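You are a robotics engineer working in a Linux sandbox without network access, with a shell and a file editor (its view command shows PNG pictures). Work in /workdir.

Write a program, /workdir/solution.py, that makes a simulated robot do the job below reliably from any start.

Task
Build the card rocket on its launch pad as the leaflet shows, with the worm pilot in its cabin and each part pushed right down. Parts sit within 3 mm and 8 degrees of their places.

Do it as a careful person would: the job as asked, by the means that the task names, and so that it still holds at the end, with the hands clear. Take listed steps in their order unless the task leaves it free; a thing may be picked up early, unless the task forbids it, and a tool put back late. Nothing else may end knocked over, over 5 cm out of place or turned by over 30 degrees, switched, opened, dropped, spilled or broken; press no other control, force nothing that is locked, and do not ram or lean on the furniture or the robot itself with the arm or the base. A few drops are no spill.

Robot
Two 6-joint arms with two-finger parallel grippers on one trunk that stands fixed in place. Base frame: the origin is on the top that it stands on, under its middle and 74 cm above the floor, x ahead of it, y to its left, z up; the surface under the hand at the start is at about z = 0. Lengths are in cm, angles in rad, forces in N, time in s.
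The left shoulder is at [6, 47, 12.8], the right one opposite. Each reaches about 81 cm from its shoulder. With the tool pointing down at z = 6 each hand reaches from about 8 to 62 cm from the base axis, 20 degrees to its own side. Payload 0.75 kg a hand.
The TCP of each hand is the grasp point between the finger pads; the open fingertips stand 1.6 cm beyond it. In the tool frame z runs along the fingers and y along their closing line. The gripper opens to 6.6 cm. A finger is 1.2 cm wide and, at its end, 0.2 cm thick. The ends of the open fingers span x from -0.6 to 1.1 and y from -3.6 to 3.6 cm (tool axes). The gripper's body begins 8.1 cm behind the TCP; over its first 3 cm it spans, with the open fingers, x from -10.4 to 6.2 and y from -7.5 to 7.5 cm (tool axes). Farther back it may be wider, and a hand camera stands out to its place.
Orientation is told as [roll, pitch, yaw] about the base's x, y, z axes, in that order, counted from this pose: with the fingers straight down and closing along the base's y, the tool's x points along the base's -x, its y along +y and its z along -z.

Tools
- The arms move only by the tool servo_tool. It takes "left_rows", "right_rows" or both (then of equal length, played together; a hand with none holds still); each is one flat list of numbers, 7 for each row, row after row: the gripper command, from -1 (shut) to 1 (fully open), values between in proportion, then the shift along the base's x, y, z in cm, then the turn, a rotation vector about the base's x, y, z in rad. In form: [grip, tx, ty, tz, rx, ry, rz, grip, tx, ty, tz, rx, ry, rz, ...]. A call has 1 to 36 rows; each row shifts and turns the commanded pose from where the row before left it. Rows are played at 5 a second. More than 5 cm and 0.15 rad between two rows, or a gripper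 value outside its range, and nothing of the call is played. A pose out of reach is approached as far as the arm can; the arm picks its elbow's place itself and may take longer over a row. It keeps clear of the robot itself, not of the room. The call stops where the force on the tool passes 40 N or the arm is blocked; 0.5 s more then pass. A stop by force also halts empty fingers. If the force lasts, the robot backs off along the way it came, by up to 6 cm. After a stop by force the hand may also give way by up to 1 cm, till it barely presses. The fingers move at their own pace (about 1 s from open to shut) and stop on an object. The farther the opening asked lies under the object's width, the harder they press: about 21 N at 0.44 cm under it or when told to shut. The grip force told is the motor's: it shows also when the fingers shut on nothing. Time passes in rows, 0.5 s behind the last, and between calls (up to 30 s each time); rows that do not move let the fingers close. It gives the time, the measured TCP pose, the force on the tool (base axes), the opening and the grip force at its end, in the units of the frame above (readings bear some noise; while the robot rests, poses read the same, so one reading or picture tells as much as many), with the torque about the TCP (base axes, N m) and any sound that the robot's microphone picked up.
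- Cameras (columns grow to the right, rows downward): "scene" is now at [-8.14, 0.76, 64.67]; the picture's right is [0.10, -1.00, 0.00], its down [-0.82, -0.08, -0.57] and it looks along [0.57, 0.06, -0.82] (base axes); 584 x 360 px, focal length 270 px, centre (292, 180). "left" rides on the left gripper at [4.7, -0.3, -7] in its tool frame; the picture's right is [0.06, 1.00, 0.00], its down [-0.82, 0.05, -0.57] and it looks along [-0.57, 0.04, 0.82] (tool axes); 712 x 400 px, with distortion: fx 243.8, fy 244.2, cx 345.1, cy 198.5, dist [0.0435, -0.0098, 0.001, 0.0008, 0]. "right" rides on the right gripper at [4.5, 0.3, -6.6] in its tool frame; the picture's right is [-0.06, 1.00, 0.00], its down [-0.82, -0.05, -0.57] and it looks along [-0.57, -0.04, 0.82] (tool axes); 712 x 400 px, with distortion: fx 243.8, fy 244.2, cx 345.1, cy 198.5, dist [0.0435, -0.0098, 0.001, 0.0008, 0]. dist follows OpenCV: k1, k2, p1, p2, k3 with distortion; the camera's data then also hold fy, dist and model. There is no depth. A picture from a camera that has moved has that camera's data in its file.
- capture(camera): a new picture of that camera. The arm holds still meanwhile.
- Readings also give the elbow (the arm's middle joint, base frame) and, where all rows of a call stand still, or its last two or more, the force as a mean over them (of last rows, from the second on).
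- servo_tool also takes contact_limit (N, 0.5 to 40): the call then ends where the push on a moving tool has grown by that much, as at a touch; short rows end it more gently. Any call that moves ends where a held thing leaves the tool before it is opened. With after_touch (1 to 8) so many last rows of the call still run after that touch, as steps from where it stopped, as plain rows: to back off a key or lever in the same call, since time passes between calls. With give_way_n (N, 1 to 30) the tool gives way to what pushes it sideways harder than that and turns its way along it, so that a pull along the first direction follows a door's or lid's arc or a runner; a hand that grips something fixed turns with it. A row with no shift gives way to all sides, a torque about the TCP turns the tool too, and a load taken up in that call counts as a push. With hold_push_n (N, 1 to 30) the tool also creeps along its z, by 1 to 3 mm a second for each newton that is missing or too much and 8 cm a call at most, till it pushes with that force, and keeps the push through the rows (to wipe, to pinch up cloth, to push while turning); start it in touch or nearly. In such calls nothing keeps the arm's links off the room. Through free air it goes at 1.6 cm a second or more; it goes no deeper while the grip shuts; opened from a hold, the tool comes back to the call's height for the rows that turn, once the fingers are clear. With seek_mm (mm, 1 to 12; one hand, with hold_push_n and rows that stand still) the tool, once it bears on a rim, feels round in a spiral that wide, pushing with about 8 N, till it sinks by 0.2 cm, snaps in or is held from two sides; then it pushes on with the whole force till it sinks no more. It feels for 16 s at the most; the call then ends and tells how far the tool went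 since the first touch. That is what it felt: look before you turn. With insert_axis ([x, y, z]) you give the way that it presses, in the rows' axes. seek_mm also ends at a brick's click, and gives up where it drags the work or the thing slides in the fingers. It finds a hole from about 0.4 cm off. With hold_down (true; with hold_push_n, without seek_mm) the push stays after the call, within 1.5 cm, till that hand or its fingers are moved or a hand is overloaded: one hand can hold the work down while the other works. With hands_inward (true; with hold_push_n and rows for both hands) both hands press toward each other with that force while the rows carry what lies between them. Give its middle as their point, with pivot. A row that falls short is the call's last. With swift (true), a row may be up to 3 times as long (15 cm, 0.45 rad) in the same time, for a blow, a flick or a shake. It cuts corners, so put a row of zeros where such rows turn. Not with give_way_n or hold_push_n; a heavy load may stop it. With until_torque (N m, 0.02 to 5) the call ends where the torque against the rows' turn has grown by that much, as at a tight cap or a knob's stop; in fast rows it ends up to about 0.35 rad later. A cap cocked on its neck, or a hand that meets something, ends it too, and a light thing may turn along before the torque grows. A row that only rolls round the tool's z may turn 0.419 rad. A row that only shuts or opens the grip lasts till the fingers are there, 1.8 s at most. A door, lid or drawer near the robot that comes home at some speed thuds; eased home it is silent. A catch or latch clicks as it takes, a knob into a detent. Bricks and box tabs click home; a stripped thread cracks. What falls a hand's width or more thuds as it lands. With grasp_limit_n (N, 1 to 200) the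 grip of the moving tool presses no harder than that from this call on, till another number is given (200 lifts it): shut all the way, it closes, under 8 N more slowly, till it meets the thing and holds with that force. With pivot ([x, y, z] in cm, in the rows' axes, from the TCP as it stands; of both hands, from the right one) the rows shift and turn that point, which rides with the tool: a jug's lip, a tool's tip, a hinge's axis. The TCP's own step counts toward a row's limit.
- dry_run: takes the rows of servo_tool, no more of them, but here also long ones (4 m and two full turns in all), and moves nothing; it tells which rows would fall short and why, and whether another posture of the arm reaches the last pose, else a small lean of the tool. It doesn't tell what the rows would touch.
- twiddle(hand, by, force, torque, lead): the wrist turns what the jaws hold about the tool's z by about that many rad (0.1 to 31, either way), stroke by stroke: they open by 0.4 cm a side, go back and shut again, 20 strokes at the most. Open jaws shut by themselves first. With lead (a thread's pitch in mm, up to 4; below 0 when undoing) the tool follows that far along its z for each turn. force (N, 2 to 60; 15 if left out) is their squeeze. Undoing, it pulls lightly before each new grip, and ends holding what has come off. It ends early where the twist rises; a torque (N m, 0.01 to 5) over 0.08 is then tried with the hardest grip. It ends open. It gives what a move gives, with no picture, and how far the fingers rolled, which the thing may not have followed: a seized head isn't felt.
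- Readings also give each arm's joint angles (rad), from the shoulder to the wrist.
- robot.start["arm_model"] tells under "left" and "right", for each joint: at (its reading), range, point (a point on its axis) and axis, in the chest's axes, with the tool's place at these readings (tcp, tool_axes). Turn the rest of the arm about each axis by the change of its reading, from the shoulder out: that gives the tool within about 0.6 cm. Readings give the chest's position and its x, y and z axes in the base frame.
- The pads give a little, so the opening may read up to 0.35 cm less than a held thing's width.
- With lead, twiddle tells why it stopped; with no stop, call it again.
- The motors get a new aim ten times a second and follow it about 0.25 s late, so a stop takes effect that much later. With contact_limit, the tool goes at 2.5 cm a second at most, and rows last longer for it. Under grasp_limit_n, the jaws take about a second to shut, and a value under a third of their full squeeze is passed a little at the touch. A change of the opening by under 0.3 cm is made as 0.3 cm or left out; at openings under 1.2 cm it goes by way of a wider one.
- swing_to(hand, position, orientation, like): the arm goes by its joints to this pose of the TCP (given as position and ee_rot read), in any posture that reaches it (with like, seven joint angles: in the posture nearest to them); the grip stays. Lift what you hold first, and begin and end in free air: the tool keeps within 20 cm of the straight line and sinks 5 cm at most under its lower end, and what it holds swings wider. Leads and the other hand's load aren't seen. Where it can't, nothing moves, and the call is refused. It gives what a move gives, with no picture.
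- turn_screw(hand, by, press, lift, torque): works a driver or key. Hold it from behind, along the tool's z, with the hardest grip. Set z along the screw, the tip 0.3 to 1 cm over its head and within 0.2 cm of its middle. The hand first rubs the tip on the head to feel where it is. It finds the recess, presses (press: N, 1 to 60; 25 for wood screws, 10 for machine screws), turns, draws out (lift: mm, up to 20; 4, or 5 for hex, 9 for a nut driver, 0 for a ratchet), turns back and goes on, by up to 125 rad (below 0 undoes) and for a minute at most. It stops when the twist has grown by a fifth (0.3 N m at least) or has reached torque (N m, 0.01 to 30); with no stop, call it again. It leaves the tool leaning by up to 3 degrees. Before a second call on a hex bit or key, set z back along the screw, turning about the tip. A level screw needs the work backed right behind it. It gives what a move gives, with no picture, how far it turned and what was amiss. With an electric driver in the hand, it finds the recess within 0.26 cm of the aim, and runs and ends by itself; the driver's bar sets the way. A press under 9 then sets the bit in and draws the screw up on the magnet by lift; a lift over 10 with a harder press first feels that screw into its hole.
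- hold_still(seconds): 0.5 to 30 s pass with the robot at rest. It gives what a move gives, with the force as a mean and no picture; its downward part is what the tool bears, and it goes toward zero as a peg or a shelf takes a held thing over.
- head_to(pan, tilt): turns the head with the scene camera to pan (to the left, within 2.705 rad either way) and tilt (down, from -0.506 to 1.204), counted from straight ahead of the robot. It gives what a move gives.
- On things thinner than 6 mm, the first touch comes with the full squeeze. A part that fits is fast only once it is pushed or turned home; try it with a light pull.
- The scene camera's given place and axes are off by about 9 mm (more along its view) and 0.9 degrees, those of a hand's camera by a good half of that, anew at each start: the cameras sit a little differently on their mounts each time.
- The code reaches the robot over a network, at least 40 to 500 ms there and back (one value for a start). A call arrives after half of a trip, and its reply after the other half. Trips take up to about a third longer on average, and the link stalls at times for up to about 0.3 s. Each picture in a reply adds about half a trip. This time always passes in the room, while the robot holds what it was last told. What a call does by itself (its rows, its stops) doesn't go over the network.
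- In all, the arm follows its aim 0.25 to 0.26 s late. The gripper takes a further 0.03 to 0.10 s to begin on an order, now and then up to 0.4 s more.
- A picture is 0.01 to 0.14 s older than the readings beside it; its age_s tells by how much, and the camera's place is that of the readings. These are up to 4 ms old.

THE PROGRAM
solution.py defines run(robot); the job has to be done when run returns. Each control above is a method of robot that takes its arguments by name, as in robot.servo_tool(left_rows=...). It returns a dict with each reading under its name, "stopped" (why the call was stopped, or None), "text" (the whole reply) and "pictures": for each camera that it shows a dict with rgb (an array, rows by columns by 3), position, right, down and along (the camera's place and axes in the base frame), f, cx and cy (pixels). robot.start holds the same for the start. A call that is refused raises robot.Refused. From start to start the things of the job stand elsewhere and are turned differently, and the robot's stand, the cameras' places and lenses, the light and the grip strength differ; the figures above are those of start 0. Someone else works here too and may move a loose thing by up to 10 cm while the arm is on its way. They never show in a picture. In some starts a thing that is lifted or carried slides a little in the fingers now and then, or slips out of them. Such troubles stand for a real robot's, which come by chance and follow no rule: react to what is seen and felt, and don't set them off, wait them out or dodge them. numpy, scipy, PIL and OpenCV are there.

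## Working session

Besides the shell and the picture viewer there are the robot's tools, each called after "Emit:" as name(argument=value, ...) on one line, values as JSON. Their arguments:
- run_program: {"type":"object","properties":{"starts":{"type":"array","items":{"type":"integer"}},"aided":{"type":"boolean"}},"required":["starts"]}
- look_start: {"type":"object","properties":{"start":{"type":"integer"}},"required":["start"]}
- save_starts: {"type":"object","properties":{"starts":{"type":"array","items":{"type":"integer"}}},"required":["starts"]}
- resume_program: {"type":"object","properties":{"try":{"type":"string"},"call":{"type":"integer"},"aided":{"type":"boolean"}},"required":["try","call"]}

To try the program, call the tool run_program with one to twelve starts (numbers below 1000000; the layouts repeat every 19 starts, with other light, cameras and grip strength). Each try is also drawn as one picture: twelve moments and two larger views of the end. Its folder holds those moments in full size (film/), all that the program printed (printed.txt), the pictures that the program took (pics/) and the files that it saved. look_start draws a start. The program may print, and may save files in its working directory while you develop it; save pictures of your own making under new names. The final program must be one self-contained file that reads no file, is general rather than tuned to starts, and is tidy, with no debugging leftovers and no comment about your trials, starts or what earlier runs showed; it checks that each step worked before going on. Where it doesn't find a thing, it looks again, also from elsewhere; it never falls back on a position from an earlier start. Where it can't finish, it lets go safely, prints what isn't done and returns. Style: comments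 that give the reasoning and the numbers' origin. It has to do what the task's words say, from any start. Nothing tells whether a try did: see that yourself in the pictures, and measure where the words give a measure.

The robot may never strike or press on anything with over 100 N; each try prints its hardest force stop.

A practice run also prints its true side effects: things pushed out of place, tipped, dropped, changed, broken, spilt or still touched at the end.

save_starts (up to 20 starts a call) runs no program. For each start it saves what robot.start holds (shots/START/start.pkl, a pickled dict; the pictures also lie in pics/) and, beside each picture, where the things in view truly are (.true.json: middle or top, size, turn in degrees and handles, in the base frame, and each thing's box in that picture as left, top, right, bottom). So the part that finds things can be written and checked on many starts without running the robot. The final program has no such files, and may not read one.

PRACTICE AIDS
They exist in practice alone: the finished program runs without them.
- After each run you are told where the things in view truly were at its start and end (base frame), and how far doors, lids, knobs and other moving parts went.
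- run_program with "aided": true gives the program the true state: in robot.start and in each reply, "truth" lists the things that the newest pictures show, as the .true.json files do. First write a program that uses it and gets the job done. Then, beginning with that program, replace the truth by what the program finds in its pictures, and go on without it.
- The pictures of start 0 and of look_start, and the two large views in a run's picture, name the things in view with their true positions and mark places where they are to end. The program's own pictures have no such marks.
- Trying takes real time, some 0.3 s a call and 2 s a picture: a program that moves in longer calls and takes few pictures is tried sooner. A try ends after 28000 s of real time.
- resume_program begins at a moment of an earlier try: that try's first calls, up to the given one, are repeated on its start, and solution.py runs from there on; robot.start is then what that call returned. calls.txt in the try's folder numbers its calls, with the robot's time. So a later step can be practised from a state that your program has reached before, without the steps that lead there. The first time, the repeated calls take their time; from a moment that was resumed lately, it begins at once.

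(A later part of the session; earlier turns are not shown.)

```bash
cd /workdir/dev; cat p4_view.py
```

```text
# ---------------------------------------------------------------- pictures

FIXED = np.zeros(6)


def loose(shift, tilt, yaw=None, rise=None):
    """How far (standard deviations) a fit may shift and turn something in its own axes."""
    return np.array([shift, shift, shift if rise is None else rise,
                     tilt, tilt, tilt if yaw is None else yaw], float)


class Body:
    """A shape at a pose. A fit may move it by `spread`, and moves it along with its carrier."""

    def __init__(self, shape, T, spread=FIXED, carrier=None):
        self.shape, self.pose, self.spread, self.carrier = shape, T, spread, carrier


class View(Body):
    """One picture with its lens, its camera's pose and each paint's likeness."""

    def __init__(self, picture, white=None):
        axes = np.column_stack([picture[k] for k in ("right", "down", "along")])
        super().__init__(None, pose(Rotation.from_matrix(axes).as_matrix(), picture["position"]))
        self.fingers = []               # (shape, pose in the camera) of what rides with it
        self.rgb = np.asarray(picture["rgb"], np.float32)
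        self.focal = np.array([picture["f"], picture.get("fy", picture["f"])], float)
        # The lens data count from the picture's corner, the arrays from the first pixel's middle.
        self.centre = np.array([picture["cx"], picture["cy"]], float) - 0.5
        self.dist = np.array(picture.get("dist", np.zeros(5)), float)
        self.size = np.array(self.rgb.shape[1::-1])
        self.white = self.find_white() if white is None else white
        self.likeness = paint_likeness(cv2.GaussianBlur(self.rgb, (0, 0), 0.7) / self.white)

    def find_white(self):
        """The camera's colour cast, from the table, wall and paper, which are bright and grey."""
        pixels = self.rgb[::3, ::3].reshape(-1, 3)
        top = pixels.max(1)
        pale = (top > 90) & (top < 245) & (pixels.min(1) > 0.65 * top)
        pale &= pixels[:, 0] > 0.9 * pixels[:, 1]
        if pale.sum() < 100:
            return np.ones(3, np.float32)
        return np.median(pixels[pale] / pixels[pale, 1:2], axis=0)

    def project(self, points):
        depth = np.maximum(points[..., 2], 1e-3)
        x, y = points[..., 0] / depth, points[..., 1] / depth
        k1, k2, p1, p2, k3 = self.dist
        r2 = np.minimum(x * x + y * y, 3.5)     # the lens formula folds back beyond the corners
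        gain = 1 + r2 * (k1 + r2 * (k2 + r2 * k3))
        return np.stack([x * gain + 2 * p1 * x * y + p2 * (r2 + 2 * x * x),
                         y * gain + 2 * p2 * x * y + p1 * (r2 + 2 * y * y)],
                        -1) * self.focal + self.centre

    def rays(self, pixels):
        flat = ((np.asarray(pixels, float) - self.centre) / self.focal).reshape(-1, 1, 2)
        flat = cv2.undistortPoints(flat, np.eye(3), self.dist).reshape(-1, 2)
        return np.column_stack([flat, np.ones(len(flat))])

    def holds(self, pixels, margin=3):
        return ((pixels > margin) & (pixels < self.size - 1 - margin)).all(-1)

    def colours(self, pixels):
        return cv2.remap(self.rgb, pixels.astype(np.float32), None, cv2.INTER_CUBIC,
                         borderMode=cv2.BORDER_REPLICATE)

    def suits(self, own, other, pixels):
        """How well pixels suit one side of an edge between two paints."""
        column, row = np.moveaxis(np.clip(np.rint(pixels), 0, self.size - 1).astype(int), -1, 0)
        return np.where(own == NONE, 1 - OWN_COLOUR[other] * self.likeness[other, row, column],
                        self.likeness[own, row, column])


def cast(bodies, rays):
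    """Depth and paint of the first face on each ray. Bodies: (shape, pose in the camera)."""
    depth, paint = np.full(len(rays), np.inf), np.full(len(rays), NONE)
    for shape, T in bodies:
        a, b, c = np.moveaxis(apply(T, shape.triangles), 1, 0)
        ab = np.cross(a, b)
        volume = (ab * c).sum(1)
        front = np.flatnonzero(volume < 0)
        a, b, c = a[front], b[front], c[front]
        u, v, w = rays @ ab[front].T, rays @ np.cross(b, c).T, rays @ np.cross(c, a).T
        ray, face = np.nonzero((u < 0) & (v < 0) & (w < 0))
        hit = volume[front[face]] / (u[ray, face] + v[ray, face] + w[ray, face])
        order = np.argsort(-hit)
        order = order[hit[order] < depth[ray[order]]]
        depth[ray[order]] = hit[order]
        paint[ray[order]] = shape.triangle_paints[front[face[order]]]
    return depth, paint


class Outline:
    """Points along the edges of one body that a view should show, with the paints beside them."""

    def __init__(self, view, shape, T, bodies, spacing=3.0):
        lines, paints = shape.lines(inverse(T)[:3, 3])
        ends = apply(T, lines)
        pixels = np.minimum(np.linalg.norm(np.diff(view.project(ends), axis=1)[:, 0], axis=1), 600)
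        total = np.r_[0, np.cumsum(pixels + 1e-6)]
        steps = np.arange(spacing / 2, total[-1], spacing)
        line = np.searchsorted(total, steps) - 1
        share = ((steps - total[line]) / (pixels[line] + 1e-6))[:, None]
        points = lines[line, 0] * (1 - share) + lines[line, 1] * share
        seen = apply(T, points)
        at = view.project(seen)
        along = unit(view.project(seen + 0.01 * unit(ends[line, 1] - ends[line, 0])) - at)
        across = np.column_stack([-along[:, 1], along[:, 0]])
        paints = paints[line]
        keep = np.flatnonzero(view.holds(at) & (seen[:, 2] > 1))
        if len(keep):
            rays = [seen[keep] / seen[keep, 2:]] + [
                view.rays(at[keep] + step * across[keep]) for step in (-1.8, 1.8)]
            depth, paint = cast(bodies, np.concatenate(rays))
            beside = paint.reshape(3, -1)[1:].T
            paints[keep] = np.where(paints[keep] < 0, beside, paints[keep])
            shown = depth[:len(keep)] > seen[keep, 2] - 0.08
            if FINGER not in shape.triangle_paints:
                shown &= (beside != FINGER).all(1)
            keep = keep[shown & (paints[keep] != NONE).any(1)]
        self.view, self.points, self.at = view, points[keep], at[keep]
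        self.along, self.across, self.paints = along[keep], across[keep], paints[keep]
        # Edges within one paint are mostly faint; but the white cabin's rim is its clearest line.
        self.crease = (self.paints[:, 0] == self.paints[:, 1]) & (self.paints[:, 0] != WHITE)

    def strength(self, offsets):
        """How sharp and how well coloured an edge lies at offsets across each point.

        The offsets are half a pixel apart; the outermost four on each side get no answer.
        """
        spots = self.at[:, None] + offsets[:, None] * self.across[:, None]
        lanes = [self.view.colours(spots + step * self.along[:, None]) for step in (-1.2, 0, 1.2)]
        colours, change = sum(lanes) / 3, (lanes[2] - lanes[0]) / 2.4
        slope = np.linalg.norm(colours[:, 6:-2] - colours[:, 2:-6]
                               + colours[:, 5:-3] - colours[:, 3:-5], axis=2) / 3
        # An edge that crosses this one at over 30 degrees is another's.
        askew = np.linalg.norm(change[:, 3:-5] + change[:, 5:-3], axis=2) / (2 * slope + 1e-6)
        left, right = self.paints[:, :1], self.paints[:, 1:]
        return slope, (self.view.suits(left, right, spots[:, :-8])
                       * self.view.suits(right, left, spots[:, 8:]) / (1 + (askew / 0.58) ** 4))

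    def match(self, reach):
        """Find each point's edge within reach (pixels): its offset and a weight from 0 to 1."""
        self.offset, self.weight = np.zeros((2, len(self.at)))
        if not len(self.at):
            return
        offsets = np.arange(-reach - 2.5, reach + 2.6, 0.5)
        slope, suits = self.strength(offsets)
        before, here, after = slope[:, :-2], slope[:, 1:-1], slope[:, 2:]
        offsets = offsets[5:-5]
        # Picture grain makes slopes of about 2 grey levels a pixel, true edges of 5 to 50.
        merit = ((here >= before) & (here > after)) * suits[:, 1:-1] * here ** 2 / (here ** 2 + 25)
        best = (np.arange(len(merit)),
                (merit * here ** 0.3 / (1 + (1.5 * offsets / reach) ** 2)).argmax(1))
        bend = np.minimum(before[best] - 2 * here[best] + after[best], -1e-6)
        self.offset = offsets[best[1]] + np.clip(0.25 * (before - after)[best] / bend, -0.25, 0.25)
        self.weight = merit[best] * np.where(self.crease, 0.5 * (reach <= 3), 1.0)

    def errors(self, T):
        moved = self.view.project(apply(T, self.points)) - self.at
        return (moved * self.across).sum(1) - self.offset


class Fit:
    """Least-squares fit of bodies and cameras, so that the bodies' edges fall on the pictures'.

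    Edges are sought within each of the reaches (pixels) in turn. `hiding` only covers things.
    """

    def __init__(self, views, bodies, hiding=(), reaches=(8, 5, 3, 2, 2), spacing=3.0):
        self.movable = [thing for thing in [*views, *bodies] if thing.spread.any()]
        self.spread = np.concatenate([thing.spread for thing in self.movable] + [[]])
        self.pairs = list(itertools.product(views, bodies))
        self.x = np.zeros(len(self.spread))     # in units of the spread
        for reach in reaches:
            self.outlines = []
            for view in views:
                seen = [(body.shape, self.in_view(view, body, self.x))
                        for body in [*bodies, *hiding]]
                self.outlines += [Outline(view, *own, seen + view.fingers, spacing)
                                  for own in seen[:len(bodies)]]
            for outline in self.outlines:
                outline.match(reach)
            if self.movable:
                self.improve(reach)

    def improve(self, reach):
        weight = np.concatenate([outline.weight for outline in self.outlines])
        error = self.errors(self.x)
        slopes = np.column_stack([(self.errors(self.x + step) - error) * 1e3 if spread
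                                  else 0 * error for step, spread
                                  in zip(1e-3 * np.eye(len(self.x)), self.spread)])
        step = np.zeros(len(self.x))
        for tolerance in np.geomspace(reach, max(reach / 4, 0.5), 6):
            # Neighbouring points err together, so each counts as if it were a pixel out.
            w = weight / (1 + ((error + slopes @ step) / tolerance) ** 2) ** 2
            w = w / max(1, reach / 3) ** 2
            self.normal = slopes.T @ (w[:, None] * slopes) + np.eye(len(step))
            step = -np.linalg.solve(self.normal, slopes.T @ (w * error) + self.x)
        self.x = self.x + step

    def pose(self, thing, x=None):
        x = self.x if x is None else x
        T = thing.pose
        if thing in self.movable:
            T = T @ nudge((x * self.spread)[6 * self.movable.index(thing):])
        if thing.carrier:
            T = self.pose(thing.carrier, x) @ inverse(thing.carrier.pose) @ T
        return T

    def in_view(self, view, body, x):
        return inverse(self.pose(view, x)) @ self.pose(body, x)

    def errors(self, x):
        return np.concatenate([outline.errors(self.in_view(*pair, x))
                               for outline, pair in zip(self.outlines, self.pairs)])

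    def hits(self, body, view=None):
        """For each point of a body's outline, whether an edge lies where the fit puts it."""
        return np.concatenate([
            ((outline.weight > 0.2) & (np.abs(outline.errors(self.in_view(*pair, self.x))) < 1))[
                ~outline.crease]
            for outline, pair in zip(self.outlines, self.pairs)
            if pair[1] is body and view in (None, pair[0])])

    def found(self, body, view=None):
        """The share of a body's outline that was found; a dozen points are too few to tell."""
        hits = self.hits(body, view)
        return hits.sum() / max(len(hits), 16)


def slide_over(view, shape, T, hiding, reach):
    """Slide a body across the view by up to `reach` (cm): its best pose and merit (0 to 1)."""
    to_camera = inverse(view.pose)
    T = to_camera @ T
    bodies = [(shape, T)] + [(body.shape, to_camera @ body.pose) for body in hiding]
    middle = apply(T, shape.points.mean(0))
    scale = view.focal[0] / max(middle[2], 1)   # pixels to the cm
    stride = max(1, round(reach * scale / 10))
    outline = Outline(view, shape, T, bodies + view.fingers, spacing=2.0 + stride)
    use = ~outline.crease
    if use.sum() < 8:
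        return view.pose @ T, 0.0
    at, across, paints = outline.at[use], outline.across[use], outline.paints[use]
    steps = stride * np.arange(-10, 11)
    shifts = np.stack(np.meshgrid(steps, steps), -1).reshape(-1, 2)
    sides = [at[:, None] + shifts + k * (1 + 0.7 * stride) * across[:, None] for k in (-1, 1)]
    contrast = ((view.colours(sides[0]) - view.colours(sides[1])) ** 2).sum(2)
    merit = contrast / (contrast + 15 ** 2)
    for k in (0, 1):
        merit = merit * view.suits(paints[:, k, None], paints[:, 1 - k, None], sides[k])
    merit = merit.mean(0)
    ray = view.rays(view.project(middle) + shifts[merit.argmax()])[0]
    return view.pose @ shifted(T, unit(ray) * length(middle) - middle), float(merit.max())
```

```bash
cd /workdir/dev; cat p7_see.py; python3 -c "print([(36100+k)%19 for k in range(3)], [(38000+k)%19 for k in range(2)])"
```

```text
# ---------------------------------------------------------------- finding things

SEEN = 0.6                      # the share of its outline that shows that a thing is there
AGREEMENT = loose(0.2, 0.007)   # of two camera poses, after the calibration


class Survey(Room):
    """Calibrates the arms and cameras on the pad, and finds the things."""

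    def __init__(self, robot):
        super().__init__(robot)
        self.head_error = pose()        # the head camera's true pose in its given one

    def look_round(self):
        for arm in self.arms:
            self.park(arm)
        view = View(self.robot.capture(camera="scene")["pictures"]["scene"])
        view.pose = view.pose @ self.head_error
        return view

    def overviews(self):
        """Pictures of the table: the head's, then the hands', which see behind things."""
        yield self.look_round()
        for (x, y), arm in itertools.product([(0, 5), (-8, 25), (-28, 18)], self.arms):
            spot = apply(self.board, [x, math.copysign(y, arm.shoulder[1]), 0])
            self.park(self.other(arm))
            if self.aim(arm, spot, 28, arm.azimuth(spot), 0.4, margin=4):
                yield arm.look()

    def bodies(self, without=()):
        """All that is known and can hide something."""
        return [Body(FITTINGS, self.board)] + [Body(thing.plain, thing.pose)
                                               for thing in self.things(without)]

    def find_board(self, view):
        """The mat is the largest green patch. The leaflet hides its far edge."""
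        green = cv2.morphologyEx((view.likeness[MAT] > 0.5).astype(np.uint8), cv2.MORPH_CLOSE,
                                 np.ones((3, 3)))
        count, labels, stats, _ = cv2.connectedComponentsWithStats(green)
        if count < 2:
            raise Trouble("the board is not in sight")
        pixels = np.argwhere(labels == 1 + stats[1:, cv2.CC_STAT_AREA].argmax())[:, ::-1]
        rays, eye = view.rays(pixels) @ view.pose[:3, :3].T, view.pose[:3, 3]
        points = eye + rays * (MAT_TOP - eye[2]) / rays[:, 2:]
        yaw = wrap(math.radians(cv2.minAreaRect(points[:, :2].astype(np.float32))[2]), math.pi / 2)
        low, high = np.percentile(points @ turn(yaw * Z), [0.5, 99.5], axis=0)
        T = pose(turn(yaw * Z)) @ pose(at=[low[0] + MAT_HALF[0], (low[1] + high[1]) / 2, 0])
        mat = Body(MAT_SHAPE, T, loose(2.0, 0, yaw=0.05, rise=0))
        fit = Fit([view], [mat], [Body(FITTINGS, T, carrier=mat)], reaches=(8, 6, 5, 4))
        self.board = fit.pose(mat)

    def likely_spots(self, thing, view):
        """The free places on the table where the view shows most of a thing's colour."""
        like = np.clip(5 * view.likeness[thing.paint] - 4, 0, 1)
        if thing.paint == WHITE:        # so is the table, but it is plain
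            grey = view.rgb.mean(2)
            like = like * np.clip(np.abs(grey - cv2.GaussianBlur(grey, (0, 0), 2)) / 12, 0, 1)
        grid = np.stack(np.meshgrid(np.arange(-3, 62.0), np.arange(-45, 46.0), 0), -1)[:, :, 0]
        grid[..., 2] = self.floor(grid, thing) + min(thing.half[2], 2.4)
        seen = apply(inverse(view.pose), grid)
        heat = cv2.remap(cv2.GaussianBlur(like, (0, 0), 1.5), view.project(seen).astype(np.float32),
                         None, cv2.INTER_LINEAR) * (seen[..., 2] > 5)
        # What is known already may have the same colour: the leaflet's drawings above all.
        lit = heat > 0.02
        known = [(body.shape, inverse(view.pose) @ body.pose) for body in self.bodies([thing])]
        depth, paint = cast(known + view.fingers, seen[lit] / seen[lit][:, 2:])
        heat[lit] *= (depth > seen[lit][:, 2]) & (paint != thing.paint)
        heat = cv2.GaussianBlur(heat, (0, 0), 0.5 * thing.half[0])
        peaks = (heat == cv2.dilate(heat, np.ones((7, 7)))) & (heat > max(0.03, 0.3 * heat.max()))
        return grid[peaks][np.argsort(-heat[peaks])][:6]

    def stood(self, thing, R, ray_from, ray_to):
        """The pose at which a thing so turned rests with its middle on a ray."""
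        rise = -((thing.plain.points - thing.middle) @ R[2]).min()
        centre = ray_to
        for _ in range(2):
            share = (self.floor(centre, thing) + rise - ray_from[2]) / (ray_to[2] - ray_from[2])
            centre = ray_from + share * (ray_to - ray_from)
        return pose(R, centre - R @ thing.middle)

    def refit(self, thing, T, views, reaches=(8, 5, 3, 2, 2)):
        """Fit a thing that rests near a pose: the share of its outline found, and its pose."""
        if thing is self.pad:
            spread = loose(1.0, 0, yaw=0.1, rise=0)
        else:
            spread = loose(0.5, 0.15, yaw=0 if thing.round else 0.1)
        body = Body(thing.plain, T, spread)
        fit = Fit(views, [body], self.bodies([thing]), reaches, spacing=2.0)
        share = min(fit.found(body, view) for view in views)
        for view in views:
            view.pose = fit.pose(view)
        return share, fit.pose(body)

    def search_at(self, thing, view, spot):
        """Try each way of resting near a spot: the share found and the pose of the best."""
        hiding, eye, tries = self.bodies([thing]), view.pose[:3, 3], []
        for R in thing.attitudes(heading(self.board[:, 0])):
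            T, merit = slide_over(view, thing.plain, self.stood(thing, R, eye, spot), hiding, 3)
            tries.append((merit, self.stood(thing, R, eye, apply(T, thing.middle))))
        reach = round(2 + 0.5 * view.focal[0] / length(spot - eye))     # half a centimetre
        # Far off, several ways look alike; upright is the likeliest.
        tries.sort(key=lambda entry: -entry[0] - 0.15 * (tilt_of(entry[1]) < 0.1))
        return max((self.refit(thing, T, [view], (reach, 3, 2, 2)) for _, T in tries[:5]),
                   key=lambda entry: entry[0] + 0.2 / reach * math.cos(tilt_of(entry[1])))

    def could_be(self, thing, T):
        """Whether a pose is free for a thing: not inside another, nor in or behind the leaflet."""
        taken = [other.solid() for other in self.things([thing]) if other not in self.built]
        leaflet = box(self.board @ LEAFLET, [-1, -21, -2], [30, 21, 40])
        return clearance(apply(T, [thing.middle]), taken + self.fixtures() + [leaflet]) > 0

    def unhidden(self, thing, T, view):
        """The share of a thing's outline that other things leave in sight."""
        body = Body(thing.plain, T)
        shown, whole = (len(Fit([view], [body], hiding, reaches=(2,)).hits(body))
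                        for hiding in (self.bodies([thing]), ()))
        return shown / max(whole, 1)

    def search(self, thing, view):
        """The poses at which a view may show a thing, the likeliest first."""
        # Nothing else has the pilot's green, but its edges hardly show on the mat.
        finds, needed = [], 0.2 if thing.paint == GREEN else 0.5
        for rank, spot in enumerate(self.likely_spots(thing, view)):
            share, T = self.search_at(thing, view, spot)
            share *= min(1, 1.5 * self.unhidden(thing, T, view))    # a sliver fits any edge
            LOG('  spot', thing.name, spot, share, apply(T, thing.middle))
            if share > needed and self.could_be(thing, T):
                finds.append((share - 0.03 * rank, T))
        return [T for _, T in sorted(finds, key=first, reverse=True)]

    def gone(self, thing, view):
        if thing.pose is None:
            return True
        share, T = self.refit(thing, thing.pose, [view], (3, 2, 2))
        LOG('  there', thing.name, share, apply(T, thing.middle) - thing.centre)
        # The head camera places the pad to 2 mm, the small parts to 5 mm.
        limit = 0.5 if thing is self.pad else 1.0
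        return share < SEEN or length(apply(T, thing.middle) - thing.centre) > limit

    def update(self, view):
        """See where the pad and the loose parts are now; somebody may have moved them."""
        if self.gone(self.pad, view):
            self.find_pad(view)
        lost = {part: part.pose for part in self.parts[len(self.built):]
                if not self.holder(part) and self.gone(part, view)}
        for part in lost:
            part.pose = None
        # The cabin comes last, as it is the likeliest to be mistaken. What shows nowhere may
        # just be hidden, so the arms go on keeping clear of its place.
        for part in sorted(lost, key=lambda part: part.paint == WHITE):
            part.pose = next(iter(self.search(part, view)), lost[part])

    def move_pad(self, T):
        """The pad stands at a new place on the mat, and the rocket with it."""
        yaw = heading(T[:, 0])
        if self.pad.pose is not None:
            before = heading(self.pad.pose[:, 0])
            yaw = before + wrap(yaw - before, self.pad.period)
        T = pose(turn(yaw * Z), [T[0, 3], T[1, 3], MAT_TOP])
        for part in self.built:
            part.pose = T @ inverse(self.pad.pose) @ part.pose
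        self.pad.pose = T

    def find_pad(self, head_view):
        for view in itertools.chain([head_view], self.overviews()):
            for T in self.search(self.pad, view):
                return self.move_pad(T)
        raise Trouble("the launch pad is not in sight")

    @staticmethod
    def fit_fingers(arm):
        """Where the camera sits on the hand, from the fingers: it is off by up to 2 cm."""
        view, fits = arm.first_view, []
        bodies = [Body(*finger) for finger in arm.fingers(pose(), FINGER_ENDS)]
        view.spread = loose(0.4, 0.01, rise=0.8)
        for along in (-1.6, -0.8, 0, 0.8, 1.6):
            view.pose = arm.given_mount @ pose(at=along * Z)
            fit = Fit([view], bodies, reaches=(16, 12, 8, 5, 3, 2))
            fits.append((np.mean([fit.found(body) for body in bodies]), fit.pose(view), fit.normal))
        share, mount, normal = max(fits, key=first)
        LOG('fingers', arm.side, share, gap(pose(), inverse(arm.given_mount) @ mount))
        if share < 0.4:
            mount, normal = arm.given_mount, np.eye(6)
        return (gap(pose(), inverse(arm.given_mount) @ mount),
                np.linalg.cholesky(normal).T / view.spread)

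    def sight_pad(self, view):
        """The pad's pose in a hand camera's view, or None."""
        hiding, tries = self.bodies([self.pad]), []
        # Before the calibration it shows up to 4 cm and 0.09 rad from where it is expected.
        for reach, yaw in itertools.product((3, 5), (0, -0.04, 0.04, -0.08, 0.08)):
            T = slide_over(view, self.pad.plain, turned(self.pad.pose, yaw * Z), hiding, reach)[0]
            body = Body(self.pad.plain, T, loose(1.0, 0.05))
            fit = Fit([view], [body], hiding, reaches=(12, 8, 5, 3, 2, 2))
            tries.append((fit.found(body), fit.pose(body)))
            if tries[-1][0] > 0.8:
                break
        share, T = max(tries, key=first)
        LOG('sight', share, len(tries), gap(self.pad.pose, T))
        return inverse(view.pose) @ T if share > SEEN else None

    @staticmethod
    def ripple(view, seen):
        """How stripy the pad's top is 3 cm behind its middle, for each way that it may face."""
        side = np.r_[np.arange(-6.5, -1, 0.25), np.arange(1, 6.5, 0.25)]     # beside the slot
        strip = np.stack(np.meshgrid(side, np.linspace(-3.6, -2.4, 5), PAD_HEIGHT), -1)[:, :, 0]
        greys = [view.colours(view.project(apply(T, strip))).mean(2)
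                 for T in spins(seen, math.pi / 2)]
        return np.median(np.abs(np.diff(greys, axis=1)), axis=(1, 2))

    def adjust(self, sightings, mounts):
        """Find the joint offsets, camera mounts and pad pose that explain the sightings best."""
        before = self.pad.pose

        def misses(x):
            for arm, values in zip(self.arms, x[3:].reshape(2, 12)):
                arm.offsets, arm.mount_error = values[:6].copy(), values[6:].copy()
            self.pad.pose = before @ pose(turn(x[2] * Z), [x[0], x[1], 0])
            return np.array([gap(arm.chain(read + arm.offsets)[0] @ arm.mount @ seen,
                                 self.pad.pose) for arm, read, seen in sightings])

        def residuals(x):
            # Sightings repeat to about 0.7 mm and 0.004 rad; offsets are a few degrees at most.
            return np.concatenate(
                [(misses(x) / np.repeat([0.07, 0.004], 3)).ravel()]
                + [np.r_[arm.offsets / 0.04, 0.5 * sureness @ (arm.mount_error - mount)]
                   for arm, (mount, sureness) in zip(self.arms, mounts)])
        x = np.concatenate([np.zeros(3)] + [np.r_[a.offsets, a.mount_error] for a in self.arms])
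        left = misses(least_squares(residuals, x, loss="soft_l1", x_scale="jac", max_nfev=12).x)
        # All else was placed by the head camera as the pad was, so it moves along.
        change = self.pad.pose @ inverse(before)
        self.board = change @ self.board
        for part in self.things([self.pad]):
            part.pose = change @ part.pose
        return left

    def calibrate_arms(self, mounts):
        """The joints read off by fixed angles. Views of the pad from all round tell them.

        Returns the sum of the pad's ripples in these views.
        """
        sightings, ripple = [], np.zeros(4)
        for arm in self.arms:
            for k, (distance, yaw, lean, roll) in enumerate([
                    (32, 0, 0.4, 0), (26, 0.7, 0.3, 0.25), (28, 0.3, 0.85, -0.1),
                    (22, -0.3, 0.7, 0.3), (24, -0.8, 0.3, -0.25), (21, 0, 0.1, 0),
                    (34, 0.1, 0.6, -0.35)]):
                top = apply(self.pad.pose, PAD_HEIGHT * Z)
                # Till the first views are in, the hand may be 5 cm from where it seems to be.
                if not self.aim(arm, top, distance, arm.azimuth(top) + yaw, lean, roll,
                                margin=max(6 - 2 * k, 3)):
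                    continue
                view = arm.look()
                seen = self.sight_pad(view)
                if seen is not None:
                    sightings.append((arm, view.read, seen))
                    ripple += self.ripple(view, seen)
                    misses = self.adjust(sightings, mounts)
            self.park(arm)
            if sum(entry[0] is arm for entry in sightings) < 6:
                raise Trouble("the launch pad was not where it had been seen")
        LOG('calib', len(sightings), np.abs(misses).max(0), misses.std(0))
        LOG('offsets', *[np.degrees(arm.offsets) for arm in self.arms])
        if np.abs(misses[:, :3]).max() > 0.4:
            raise Trouble("the views of the launch pad do not agree")
        return ripple

    def calibrate_head(self, view, change):
        """Set the head camera right by the pad, whose place the hands have changed."""
        given = view.pose
        view.pose, view.spread = change @ given, loose(1.5, 0.02, rise=3.0)
        pad, mat = Body(self.pad.plain, self.pad.pose), Body(MAT_SHAPE, self.board)
        mat.spread = loose(1.0, 0, yaw=0.03, rise=0)
        hiding = [Body(FITTINGS, self.board, carrier=mat)] + self.bodies([self.pad])[1:]
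        fit = Fit([view], [pad, mat], hiding, reaches=(6, 4, 4, 3, 3, 2, 2), spacing=2.0)
        LOG('head', fit.found(pad), fit.found(mat), gap(given, fit.pose(view)))
        self.head_error, self.board = inverse(given) @ fit.pose(view), fit.pose(mat)

    def orient_pad(self, ripple):
        """Turn the pad's y to its front, where the pilot faces in the leaflet.

        Only the wood tells that. Standing square before the leaflet, the pad has its grain from
        left to right, with close stripes behind the middle and a broad plain band in front.
        """
        LOG('grain', ripple)
        self.pad.pose = spins(self.pad.pose, math.pi / 2)[ripple.argmax()]

    def prepare(self):
        """Find the board and the things on it, and calibrate both arms and all three cameras."""
        mounts = [self.fit_fingers(arm) for arm in self.arms]
        for arm, (mount, _) in zip(self.arms, mounts):
            arm.offsets, arm.mount_error = np.zeros(6), mount
        self.head_error, self.pad.pose = pose(), None
        view = self.look_round()
        self.find_board(view)
        self.update(view)
        pad_seen = self.pad.pose
        ripple = self.calibrate_arms(mounts)
        self.calibrate_head(view, self.pad.pose @ inverse(pad_seen))
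        if self.gone(self.pad, self.look_round()):
            raise Trouble("the launch pad was moved while the hands looked at it")
        self.orient_pad(ripple)

    @staticmethod
    def spin(part, T, views, hiding):
        """Turn a round part about its axis till its slits, windows or eyes are where they show."""
        paints = sorted([part.paint, WHITE if part.faced else ANY])

        def merit(angle):
            body = Body(part.shape, T @ pose(turn(angle * Z)))
            fit = Fit(views, [body], hiding, reaches=(2,), spacing=1.5)
            return sum((outline.weight[(np.sort(outline.paints) == paints).all(1)] - 0.2).sum()
                       for outline in fit.outlines)
        angles = np.arange(0, part.period, min(0.15, part.period / 16))
        merits = np.array([merit(angle) for angle in angles])
        LOG('spin', part.name, merits.max() - np.median(merits), merits.round().astype(int).tolist())
        return T @ pose(turn(angles[merits.argmax()] * Z))

    def inspect(self, part):
        """Look at a part closely from two sides. False if it is not where it was seen."""
        T, views, hiding = part.pose, [], self.bodies([part])
        arm = min(self.arms, key=lambda arm: length(arm.shoulder - part.centre))
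        self.park(self.other(arm))
        arm.set_opening(FULL_OPENING)
        # From the robot's side first, where the cards in their racks show their faces.
        side = math.copysign(1, arm.shoulder[1])
        for distance, yaw, lean in ((20, 0.8 * side, 0.5), (17, -0.4 * side * part.round, 0.3)):
            spot = apply(T, part.middle)
            if not self.aim(arm, spot, distance, arm.azimuth(spot) + yaw, lean):
                return False
            views.append(arm.look())
            if len(views) == 2:
                views[0].spread = AGREEMENT
                share, T = self.refit(part, T, views)
            else:
                # It most likely rests on the table; if not, it may be as it was last seen.
                tries = [] if self.on_rocket(T) else [self.search_at(part, views[0], spot)]
                T = slide_over(views[0], part.plain, T, hiding, 1.5)[0]
                share, T = max(tries + [self.refit(part, T, views)],
                               key=lambda entry: min(entry[0], 0.75))
            LOG('inspect', part.name, share, apply(T, part.middle), math.degrees(tilt_of(T)))
            # Many things in the room are white or grey, so those parts must match better.
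            if share < (0.65 if part.paint in (WHITE, GREY) else 0.5) or not self.could_be(part, T):
                return False
        if part.marked:
            T = self.spin(part, T, views, hiding)
        # The pilot's face may have been turned away, so it gets a look from where it seems to be.
        if part.faced and tilt_of(T) < 0.5 and self.aim(arm, spot, 14, heading(-T[:, 0]), 0.3):
            views[1].spread = AGREEMENT
            views.append(arm.look())
            T = self.spin(part, self.refit(part, T, views)[1], views, hiding)
        part.pose, part.views = T, views
        return True

    def whereabouts(self, part):
        """Poses at which a part may be: as last seen, fallen into place, as seen from elsewhere."""
        if part.pose is not None:
            yield part.pose
        if part.tried:
            yield self.pad.pose @ part.seat
        for view in self.overviews():
            part.pose = None
            yield from self.search(part, view)[:2]

    def locate(self, part):
        """Find a part's exact pose."""
        for part.pose in self.whereabouts(part):
            if self.inspect(part):
                return
        part.pose = None
        raise Trouble(f"the {part.name} is not in sight")


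[0, 1, 2] [0, 1]
```

Emit:
run_program(starts=[36100,36101,36103,36105,36108,36109,36110,36113,36115,36117])

```text
start 36100: the program ran to its end; ended at 582 s after 457 calls; force stops 0; side effects: none; picture: runs/053_start36100/film.png
truly, at the start (base frame, cm): launch pad middle [33.6, -0.2, 2.4], turned -89.0 degrees; fin card middle [20.0, 7.6, 3.6], turned -89.0 degrees; fin card middle [20.3, -8.4, 3.6], turned -89.0 degrees; slit tube middle [28.9, 25.3, 4.0], turned 72.0 degrees; cabin deck middle [43.2, -14.8, 2.7], turned -12.0 degrees; worm pilot middle [23.5, -16.3, 3.4], turned -116.0 degrees; cabin tube middle [37.4, 16.4, 4.1], turned 19.0 degrees; nose cone middle [32.4, -21.4, 4.2], turned -157.0 degrees; rocket project board middle [41.1, -0.1, 1.2], turned -89.0 degrees; rocket leaflet middle [57.0, 0.2, 14.2], turned -89.0 degrees
truly, at the end (base frame, cm): launch pad middle [33.7, -0.3, 2.4], turned -89.0 degrees; fin card middle [33.7, -0.3, 5.4], turned -89.0 degrees; fin card middle [33.8, -0.4, 5.4], turned -179.0 degrees; slit tube middle [33.7, -0.4, 8.4], turned 91.0 degrees; cabin deck middle [33.6, -0.4, 12.3], turned 24.0 degrees; worm pilot middle [33.7, -0.4, 15.5], turned -89.0 degrees; cabin tube middle [33.6, -0.4, 16.2], turned 1.0 degrees; nose cone middle [33.6, -0.5, 21.5], turned -156.0 degrees; blue tape gun middle [31.3, 67.7, 2.9], turned 5.0 degrees; rocket project board middle [41.1, -0.1, 1.2], turned -89.0 degrees
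The rocket is built.

start 36101: the program ran to its end; ended at 685 s after 483 calls; force stops 0; side effects: none; picture: runs/053_start36101/film.png
truly, at the start (base frame, cm): launch pad middle [31.9, -4.8, 2.4], turned 143.0 degrees; fin card middle [15.9, 0.9, 3.6], turned -80.0 degrees; fin card middle [18.7, -14.9, 3.6], turned -80.0 degrees; slit tube middle [22.5, 15.1, 4.5], turned 71.0 degrees; cabin deck middle [41.9, -19.3, 2.7], turned -80.0 degrees; worm pilot middle [24.8, -25.0, 3.4], turned 7.0 degrees; cabin tube middle [32.0, 16.7, 4.1], turned 160.0 degrees; nose cone middle [15.7, -22.9, 4.2], turned -3.0 degrees; rocket leaflet middle [53.6, -0.5, 14.2], turned -80.0 degrees; rocket project board middle [38.0, -3.3, 1.2], turned -80.0 degrees
truly, at the end (base frame, cm): launch pad middle [31.9, -4.8, 2.4], turned 143.0 degrees; fin card middle [31.9, -4.7, 5.4], turned -37.0 degrees; fin card middle [31.9, -4.7, 5.4], turned -127.0 degrees; slit tube middle [31.8, -4.7, 8.4], turned 52.0 degrees; cabin deck middle [31.8, -4.8, 12.3], turned -68.0 degrees; worm pilot middle [31.8, -4.7, 15.5], turned 141.0 degrees; cabin tube middle [31.8, -4.7, 16.2], turned 142.0 degrees; nose cone middle [31.7, -4.8, 21.5], turned -19.0 degrees; blue tape gun middle [26.3, 62.7, 2.9], turned 5.0 degrees; rocket project board middle [38.0, -3.3, 1.2], turned -80.0 degrees; rocket leaflet middle [53.6, -0.5, 14.2], turned -80.0 degrees
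The rocket is built.

start 36103: the program ran to its end; ended at 738 s after 465 calls; force stops 0; side effects: none; picture: runs/053_start36103/film.png
truly, at the start (base frame, cm): launch pad middle [29.8, -9.0, 2.4], turned -93.0 degrees; fin card middle [16.7, -0.4, 3.6], turned -93.0 degrees; fin card middle [16.0, -16.4, 3.6], turned -93.0 degrees; slit tube middle [33.9, 20.6, 2.4], turned 176.0 degrees; cabin deck middle [32.8, -29.5, 2.7], turned -179.0 degrees; worm pilot middle [18.9, -28.2, 3.4], turned -41.0 degrees; cabin tube middle [34.9, 5.9, 4.1], turned -115.0 degrees; nose cone middle [25.4, -31.3, 4.2], turned 33.0 degrees; blue tape gun middle [26.4, 62.7, 2.9], turned 5.0 degrees; rocket leaflet middle [53.2, -10.1, 14.2], turned -93.0 degrees; rocket project board middle [37.3, -9.3, 1.2], turned -93.0 degrees
truly, at the end (base frame, cm): launch pad middle [29.9, -9.1, 2.4], turned -93.0 degrees; fin card middle [29.9, -9.1, 5.4], turned -93.0 degrees; fin card middle [29.9, -9.1, 5.4], turned 177.0 degrees; slit tube middle [29.9, -9.1, 8.4], turned -3.0 degrees; cabin deck middle [29.9, -9.1, 12.3], turned -151.0 degrees; worm pilot middle [30.0, -9.1, 15.5], turned -93.0 degrees; cabin tube middle [29.9, -9.1, 16.2], turned -94.0 degrees; nose cone middle [30.0, -9.2, 21.5], turned 67.0 degrees; rocket project board middle [37.3, -9.3, 1.2], turned -93.0 degrees; rocket leaflet middle [53.2, -10.1, 14.2], turned -93.0 degrees; blue tape gun middle [26.4, 62.7, 2.9], turned 5.0 degrees
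The rocket is built.

start 36105: the program ran to its end; ended at 670 s after 503 calls; force stops 0; side effects: none; picture: runs/053_start36105/film.png
truly, at the start (base frame, cm): launch pad middle [37.5, -2.4, 2.4], turned 160.0 degrees; fin card middle [24.2, 9.4, 3.6], turned -96.0 degrees; fin card middle [22.6, -6.5, 3.6], turned -96.0 degrees; slit tube middle [46.0, 21.8, 4.5], turned 55.0 degrees; cabin deck middle [21.5, -17.3, 2.7], turned -79.0 degrees; worm pilot middle [32.6, -16.6, 3.4], turned -76.0 degrees; cabin tube middle [24.5, 21.4, 4.1], turned -114.0 degrees; nose cone middle [42.3, -20.7, 4.2], turned 144.0 degrees; rocket project board middle [44.3, -0.6, 1.2], turned -96.0 degrees; rocket leaflet middle [60.1, -2.1, 14.2], turned -96.0 degrees
truly, at the end (base frame, cm): launch pad middle [37.5, -2.4, 2.4], turned 160.0 degrees; fin card middle [37.5, -2.4, 5.4], turned -20.0 degrees; fin card middle [37.5, -2.4, 5.4], turned -110.0 degrees; slit tube middle [37.5, -2.4, 8.4], turned 70.0 degrees; cabin deck middle [37.5, -2.5, 12.3], turned -96.0 degrees; cabin tube middle [37.5, -2.5, 16.2], turned -111.0 degrees; nose cone middle [37.5, -2.5, 21.5], turned 159.0 degrees; blue tape gun middle [31.4, 67.7, 2.9], turned 5.0 degrees; rocket project board middle [44.3, -0.6, 1.2], turned -96.0 degrees
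The rocket is built.

start 36108: the program ran to its end; ended at 870 s after 535 calls; force stops 0; side effects: none; picture: runs/053_start36108/film.png
truly, at the start (base frame, cm): launch pad middle [26.0, -1.2, 2.4], turned -92.0 degrees; fin card middle [12.8, 7.3, 3.6], turned -92.0 degrees; fin card middle [12.3, -8.7, 3.6], turned -92.0 degrees; slit tube middle [31.8, 13.7, 4.5], turned 74.0 degrees; cabin deck middle [34.0, -19.7, 2.7], turned 102.0 degrees; worm pilot middle [16.7, -26.4, 1.1], turned -11.0 degrees; cabin tube middle [26.4, 24.0, 3.7], turned 51.0 degrees; nose cone middle [17.2, -16.5, 4.2], turned -153.0 degrees; rocket leaflet middle [49.4, -2.0, 14.2], turned -92.0 degrees; rocket project board middle [33.5, -1.4, 1.2], turned -92.0 degrees
truly, at the end (base frame, cm): launch pad middle [26.1, -1.2, 2.4], turned -92.0 degrees; fin card middle [26.1, -1.1, 5.4], turned -92.0 degrees; fin card middle [26.1, -1.2, 5.4], turned 178.0 degrees; slit tube middle [26.1, -1.2, 8.4], turned 88.0 degrees; cabin deck middle [26.1, -1.1, 12.3], turned 133.0 degrees; worm pilot middle [26.1, -1.1, 15.5], turned -92.0 degrees; cabin tube middle [26.1, -1.1, 16.2], turned -92.0 degrees; nose cone middle [26.1, -1.1, 21.5], turned 176.0 degrees; rocket project board middle [33.5, -1.4, 1.2], turned -92.0 degrees; rocket leaflet middle [49.4, -2.0, 14.2], turned -92.0 degrees; blue tape gun middle [21.3, 67.7, 2.9], turned 5.0 degrees
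The rocket is built.

start 36109: the program ran to its end; ended at 762 s after 551 calls; force stops 0; side effects: none; picture: runs/053_start36109/film.png
truly, at the start (base frame, cm): launch pad middle [31.9, -7.8, 2.4], turned -95.0 degrees; fin card middle [19.1, 1.3, 3.6], turned -95.0 degrees; fin card middle [17.8, -14.7, 3.6], turned -95.0 degrees; slit tube middle [26.7, 12.8, 4.5], turned 53.0 degrees; cabin deck middle [16.6, -26.6, 2.7], turned -114.0 degrees; worm pilot middle [25.2, -32.9, 1.1], turned 175.0 degrees; cabin tube middle [37.5, 12.3, 4.1], turned 5.0 degrees; nose cone middle [34.7, -24.6, 4.2], turned 0.0 degrees; rocket project board middle [39.4, -8.4, 1.2], turned -95.0 degrees; rocket leaflet middle [55.2, -9.6, 14.2], turned -95.0 degrees
truly, at the end (base frame, cm): launch pad middle [31.9, -7.7, 2.4], turned -95.0 degrees; fin card middle [31.9, -7.7, 5.4], turned -95.0 degrees; fin card middle [31.9, -7.7, 5.4], turned 175.0 degrees; slit tube middle [31.9, -7.7, 8.4], turned 85.0 degrees; cabin deck middle [31.9, -7.7, 12.3], turned -173.0 degrees; worm pilot middle [31.8, -7.7, 15.5], turned -95.0 degrees; cabin tube middle [31.9, -7.8, 16.2], turned -5.0 degrees; nose cone middle [31.9, -7.8, 21.5], turned 31.0 degrees; rocket project board middle [39.4, -8.4, 1.2], turned -95.0 degrees; blue tape gun middle [26.4, 62.7, 2.9], turned 5.0 degrees; rocket leaflet middle [55.2, -9.6, 14.2], turned -95.0 degrees
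The rocket is built.

start 36110: the program ran to its end; ended at 714 s after 495 calls; force stops 0; side effects: none; picture: runs/053_start36110/film.png
truly, at the start (base frame, cm): launch pad middle [28.7, -2.5, 2.4], turned -90.0 degrees; fin card middle [15.2, 5.5, 3.6], turned -90.0 degrees; fin card middle [15.2, -10.5, 3.6], turned -90.0 degrees; slit tube middle [27.9, 18.5, 4.5], turned 114.0 degrees; cabin deck middle [37.3, -21.9, 2.7], turned 165.0 degrees; worm pilot middle [19.6, -26.7, 2.5], turned 102.0 degrees; cabin tube middle [19.4, 16.7, 4.1], turned -58.0 degrees; nose cone middle [2.7, -16.5, 2.0], turned 72.0 degrees; rocket leaflet middle [52.1, -2.5, 14.2], turned -90.0 degrees; rocket project board middle [36.2, -2.5, 1.2], turned -90.0 degrees
truly, at the end (base frame, cm): launch pad middle [28.7, -2.5, 2.4], turned -90.0 degrees; fin card middle [28.7, -2.4, 5.4], turned -90.0 degrees; fin card middle [28.7, -2.4, 5.4], turned 180.0 degrees; slit tube middle [28.7, -2.4, 8.4], turned 90.0 degrees; cabin deck middle [28.7, -2.4, 12.3], turned -165.0 degrees; worm pilot middle [28.8, -2.4, 15.5], turned -91.0 degrees; cabin tube middle [28.8, -2.4, 16.2], turned -1.0 degrees; nose cone middle [28.8, -2.4, 21.5], turned 2.0 degrees; rocket project board middle [36.2, -2.5, 1.2], turned -90.0 degrees; rocket leaflet middle [52.1, -2.5, 14.2], turned -90.0 degrees; blue tape gun middle [21.4, 67.7, 2.9], turned 5.0 degrees
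Setback: the fingers did not get the cabin tube.
The rocket is built.

start 36113: the program ran to its end; ended at 829 s after 551 calls; force stops 0; side effects: none; picture: runs/053_start36113/film.png
truly, at the start (base frame, cm): launch pad middle [31.0, -7.3, 2.4], turned -93.0 degrees; fin card middle [17.9, 1.4, 3.6], turned -93.0 degrees; fin card middle [17.1, -14.6, 3.6], turned -93.0 degrees; slit tube middle [22.5, 12.2, 4.5], turned 99.0 degrees; cabin deck middle [39.6, -26.3, 2.7], turned -3.0 degrees; worm pilot middle [25.3, -32.6, 1.1], turned 164.0 degrees; cabin tube middle [39.3, 17.7, 3.6], turned -18.0 degrees; nose cone middle [29.6, -24.2, 4.2], turned -93.0 degrees; rocket project board middle [38.5, -7.7, 1.2], turned -93.0 degrees; rocket leaflet middle [54.3, -8.5, 14.2], turned -93.0 degrees
truly, at the end (base frame, cm): launch pad middle [31.0, -7.3, 2.4], turned -93.0 degrees; fin card middle [31.0, -7.3, 5.4], turned -93.0 degrees; fin card middle [31.0, -7.3, 5.4], turned 177.0 degrees; slit tube middle [31.0, -7.3, 8.4], turned 87.0 degrees; cabin deck middle [30.9, -7.3, 12.3], turned 27.0 degrees; worm pilot middle [31.0, -7.3, 15.5], turned -86.0 degrees; cabin tube middle [30.9, -7.3, 16.2], turned -96.0 degrees; nose cone middle [30.9, -7.4, 21.5], turned -93.0 degrees; rocket project board middle [38.5, -7.7, 1.2], turned -93.0 degrees; blue tape gun middle [26.3, 62.7, 2.9], turned 5.0 degrees; rocket leaflet middle [54.3, -8.5, 14.2], turned -93.0 degrees
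The rocket is built.

start 36115: the program ran to its end; ended at 592 s after 464 calls; force stops 0; side effects: none; picture: runs/053_start36115/film.png
truly, at the start (base frame, cm): launch pad middle [33.0, -8.6, 2.4], turned -93.0 degrees; fin card middle [19.9, 0.0, 3.6], turned -93.0 degrees; fin card middle [19.2, -16.0, 3.6], turned -93.0 degrees; slit tube middle [19.0, 18.5, 3.6], turned -49.0 degrees; cabin deck middle [13.8, -20.2, 2.7], turned -165.0 degrees; worm pilot middle [29.3, -29.1, 3.4], turned -116.0 degrees; cabin tube middle [40.8, 19.8, 3.2], turned 136.0 degrees; nose cone middle [21.3, -30.4, 4.2], turned 74.0 degrees; rocket project board middle [40.5, -9.0, 1.2], turned -93.0 degrees; rocket leaflet middle [56.3, -9.7, 14.2], turned -93.0 degrees
truly, at the end (base frame, cm): launch pad middle [33.0, -8.6, 2.4], turned -93.0 degrees; fin card middle [33.0, -8.6, 5.4], turned -93.0 degrees; fin card middle [33.0, -8.6, 5.4], turned 178.0 degrees; slit tube middle [33.0, -8.6, 8.4], turned -2.0 degrees; cabin deck middle [32.9, -8.6, 12.3], turned -138.0 degrees; worm pilot middle [33.0, -8.6, 15.5], turned -92.0 degrees; cabin tube middle [33.0, -8.6, 16.2], turned 87.0 degrees; nose cone middle [32.9, -8.6, 21.5], turned 74.0 degrees; rocket project board middle [40.5, -9.0, 1.2], turned -93.0 degrees; blue tape gun middle [26.3, 62.7, 2.9], turned 5.0 degrees; rocket leaflet middle [56.3, -9.7, 14.2], turned -93.0 degrees
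The rocket is built.

start 36117: the program ran to its end; ended at 601 s after 463 calls; force stops 0; side effects: none; picture: runs/053_start36117/film.png
truly, at the start (base frame, cm): launch pad middle [34.9, 3.4, 2.4], turned 117.0 degrees; fin card middle [20.5, 9.0, 3.6], turned -92.0 degrees; fin card middle [19.9, -7.0, 3.6], turned -92.0 degrees; slit tube middle [32.3, 26.2, 4.0], turned -55.0 degrees; cabin deck middle [18.9, -19.1, 2.7], turned 128.0 degrees; worm pilot middle [30.8, -13.1, 3.4], turned 159.0 degrees; cabin tube middle [40.5, 18.8, 4.1], turned 29.0 degrees; nose cone middle [28.3, -24.3, 3.7], turned -84.0 degrees; rocket project board middle [41.2, 0.3, 1.2], turned -92.0 degrees; rocket leaflet middle [57.1, -0.3, 14.2], turned -92.0 degrees
truly, at the end (base frame, cm): launch pad middle [34.9, 3.4, 2.4], turned 117.0 degrees; fin card middle [34.9, 3.4, 5.4], turned -63.0 degrees; fin card middle [34.9, 3.4, 5.4], turned -153.0 degrees; slit tube middle [34.9, 3.4, 8.4], turned -153.0 degrees; cabin deck middle [35.0, 3.4, 12.3], turned 124.0 degrees; worm pilot middle [35.0, 3.3, 15.5], turned 116.0 degrees; cabin tube middle [35.0, 3.4, 16.2], turned 27.0 degrees; nose cone middle [35.0, 3.3, 21.5], turned 63.0 degrees; blue tape gun middle [26.3, 67.7, 2.9], turned 5.0 degrees; rocket project board middle [41.2, 0.3, 1.2], turned -92.0 degrees
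The rocket is built.
```

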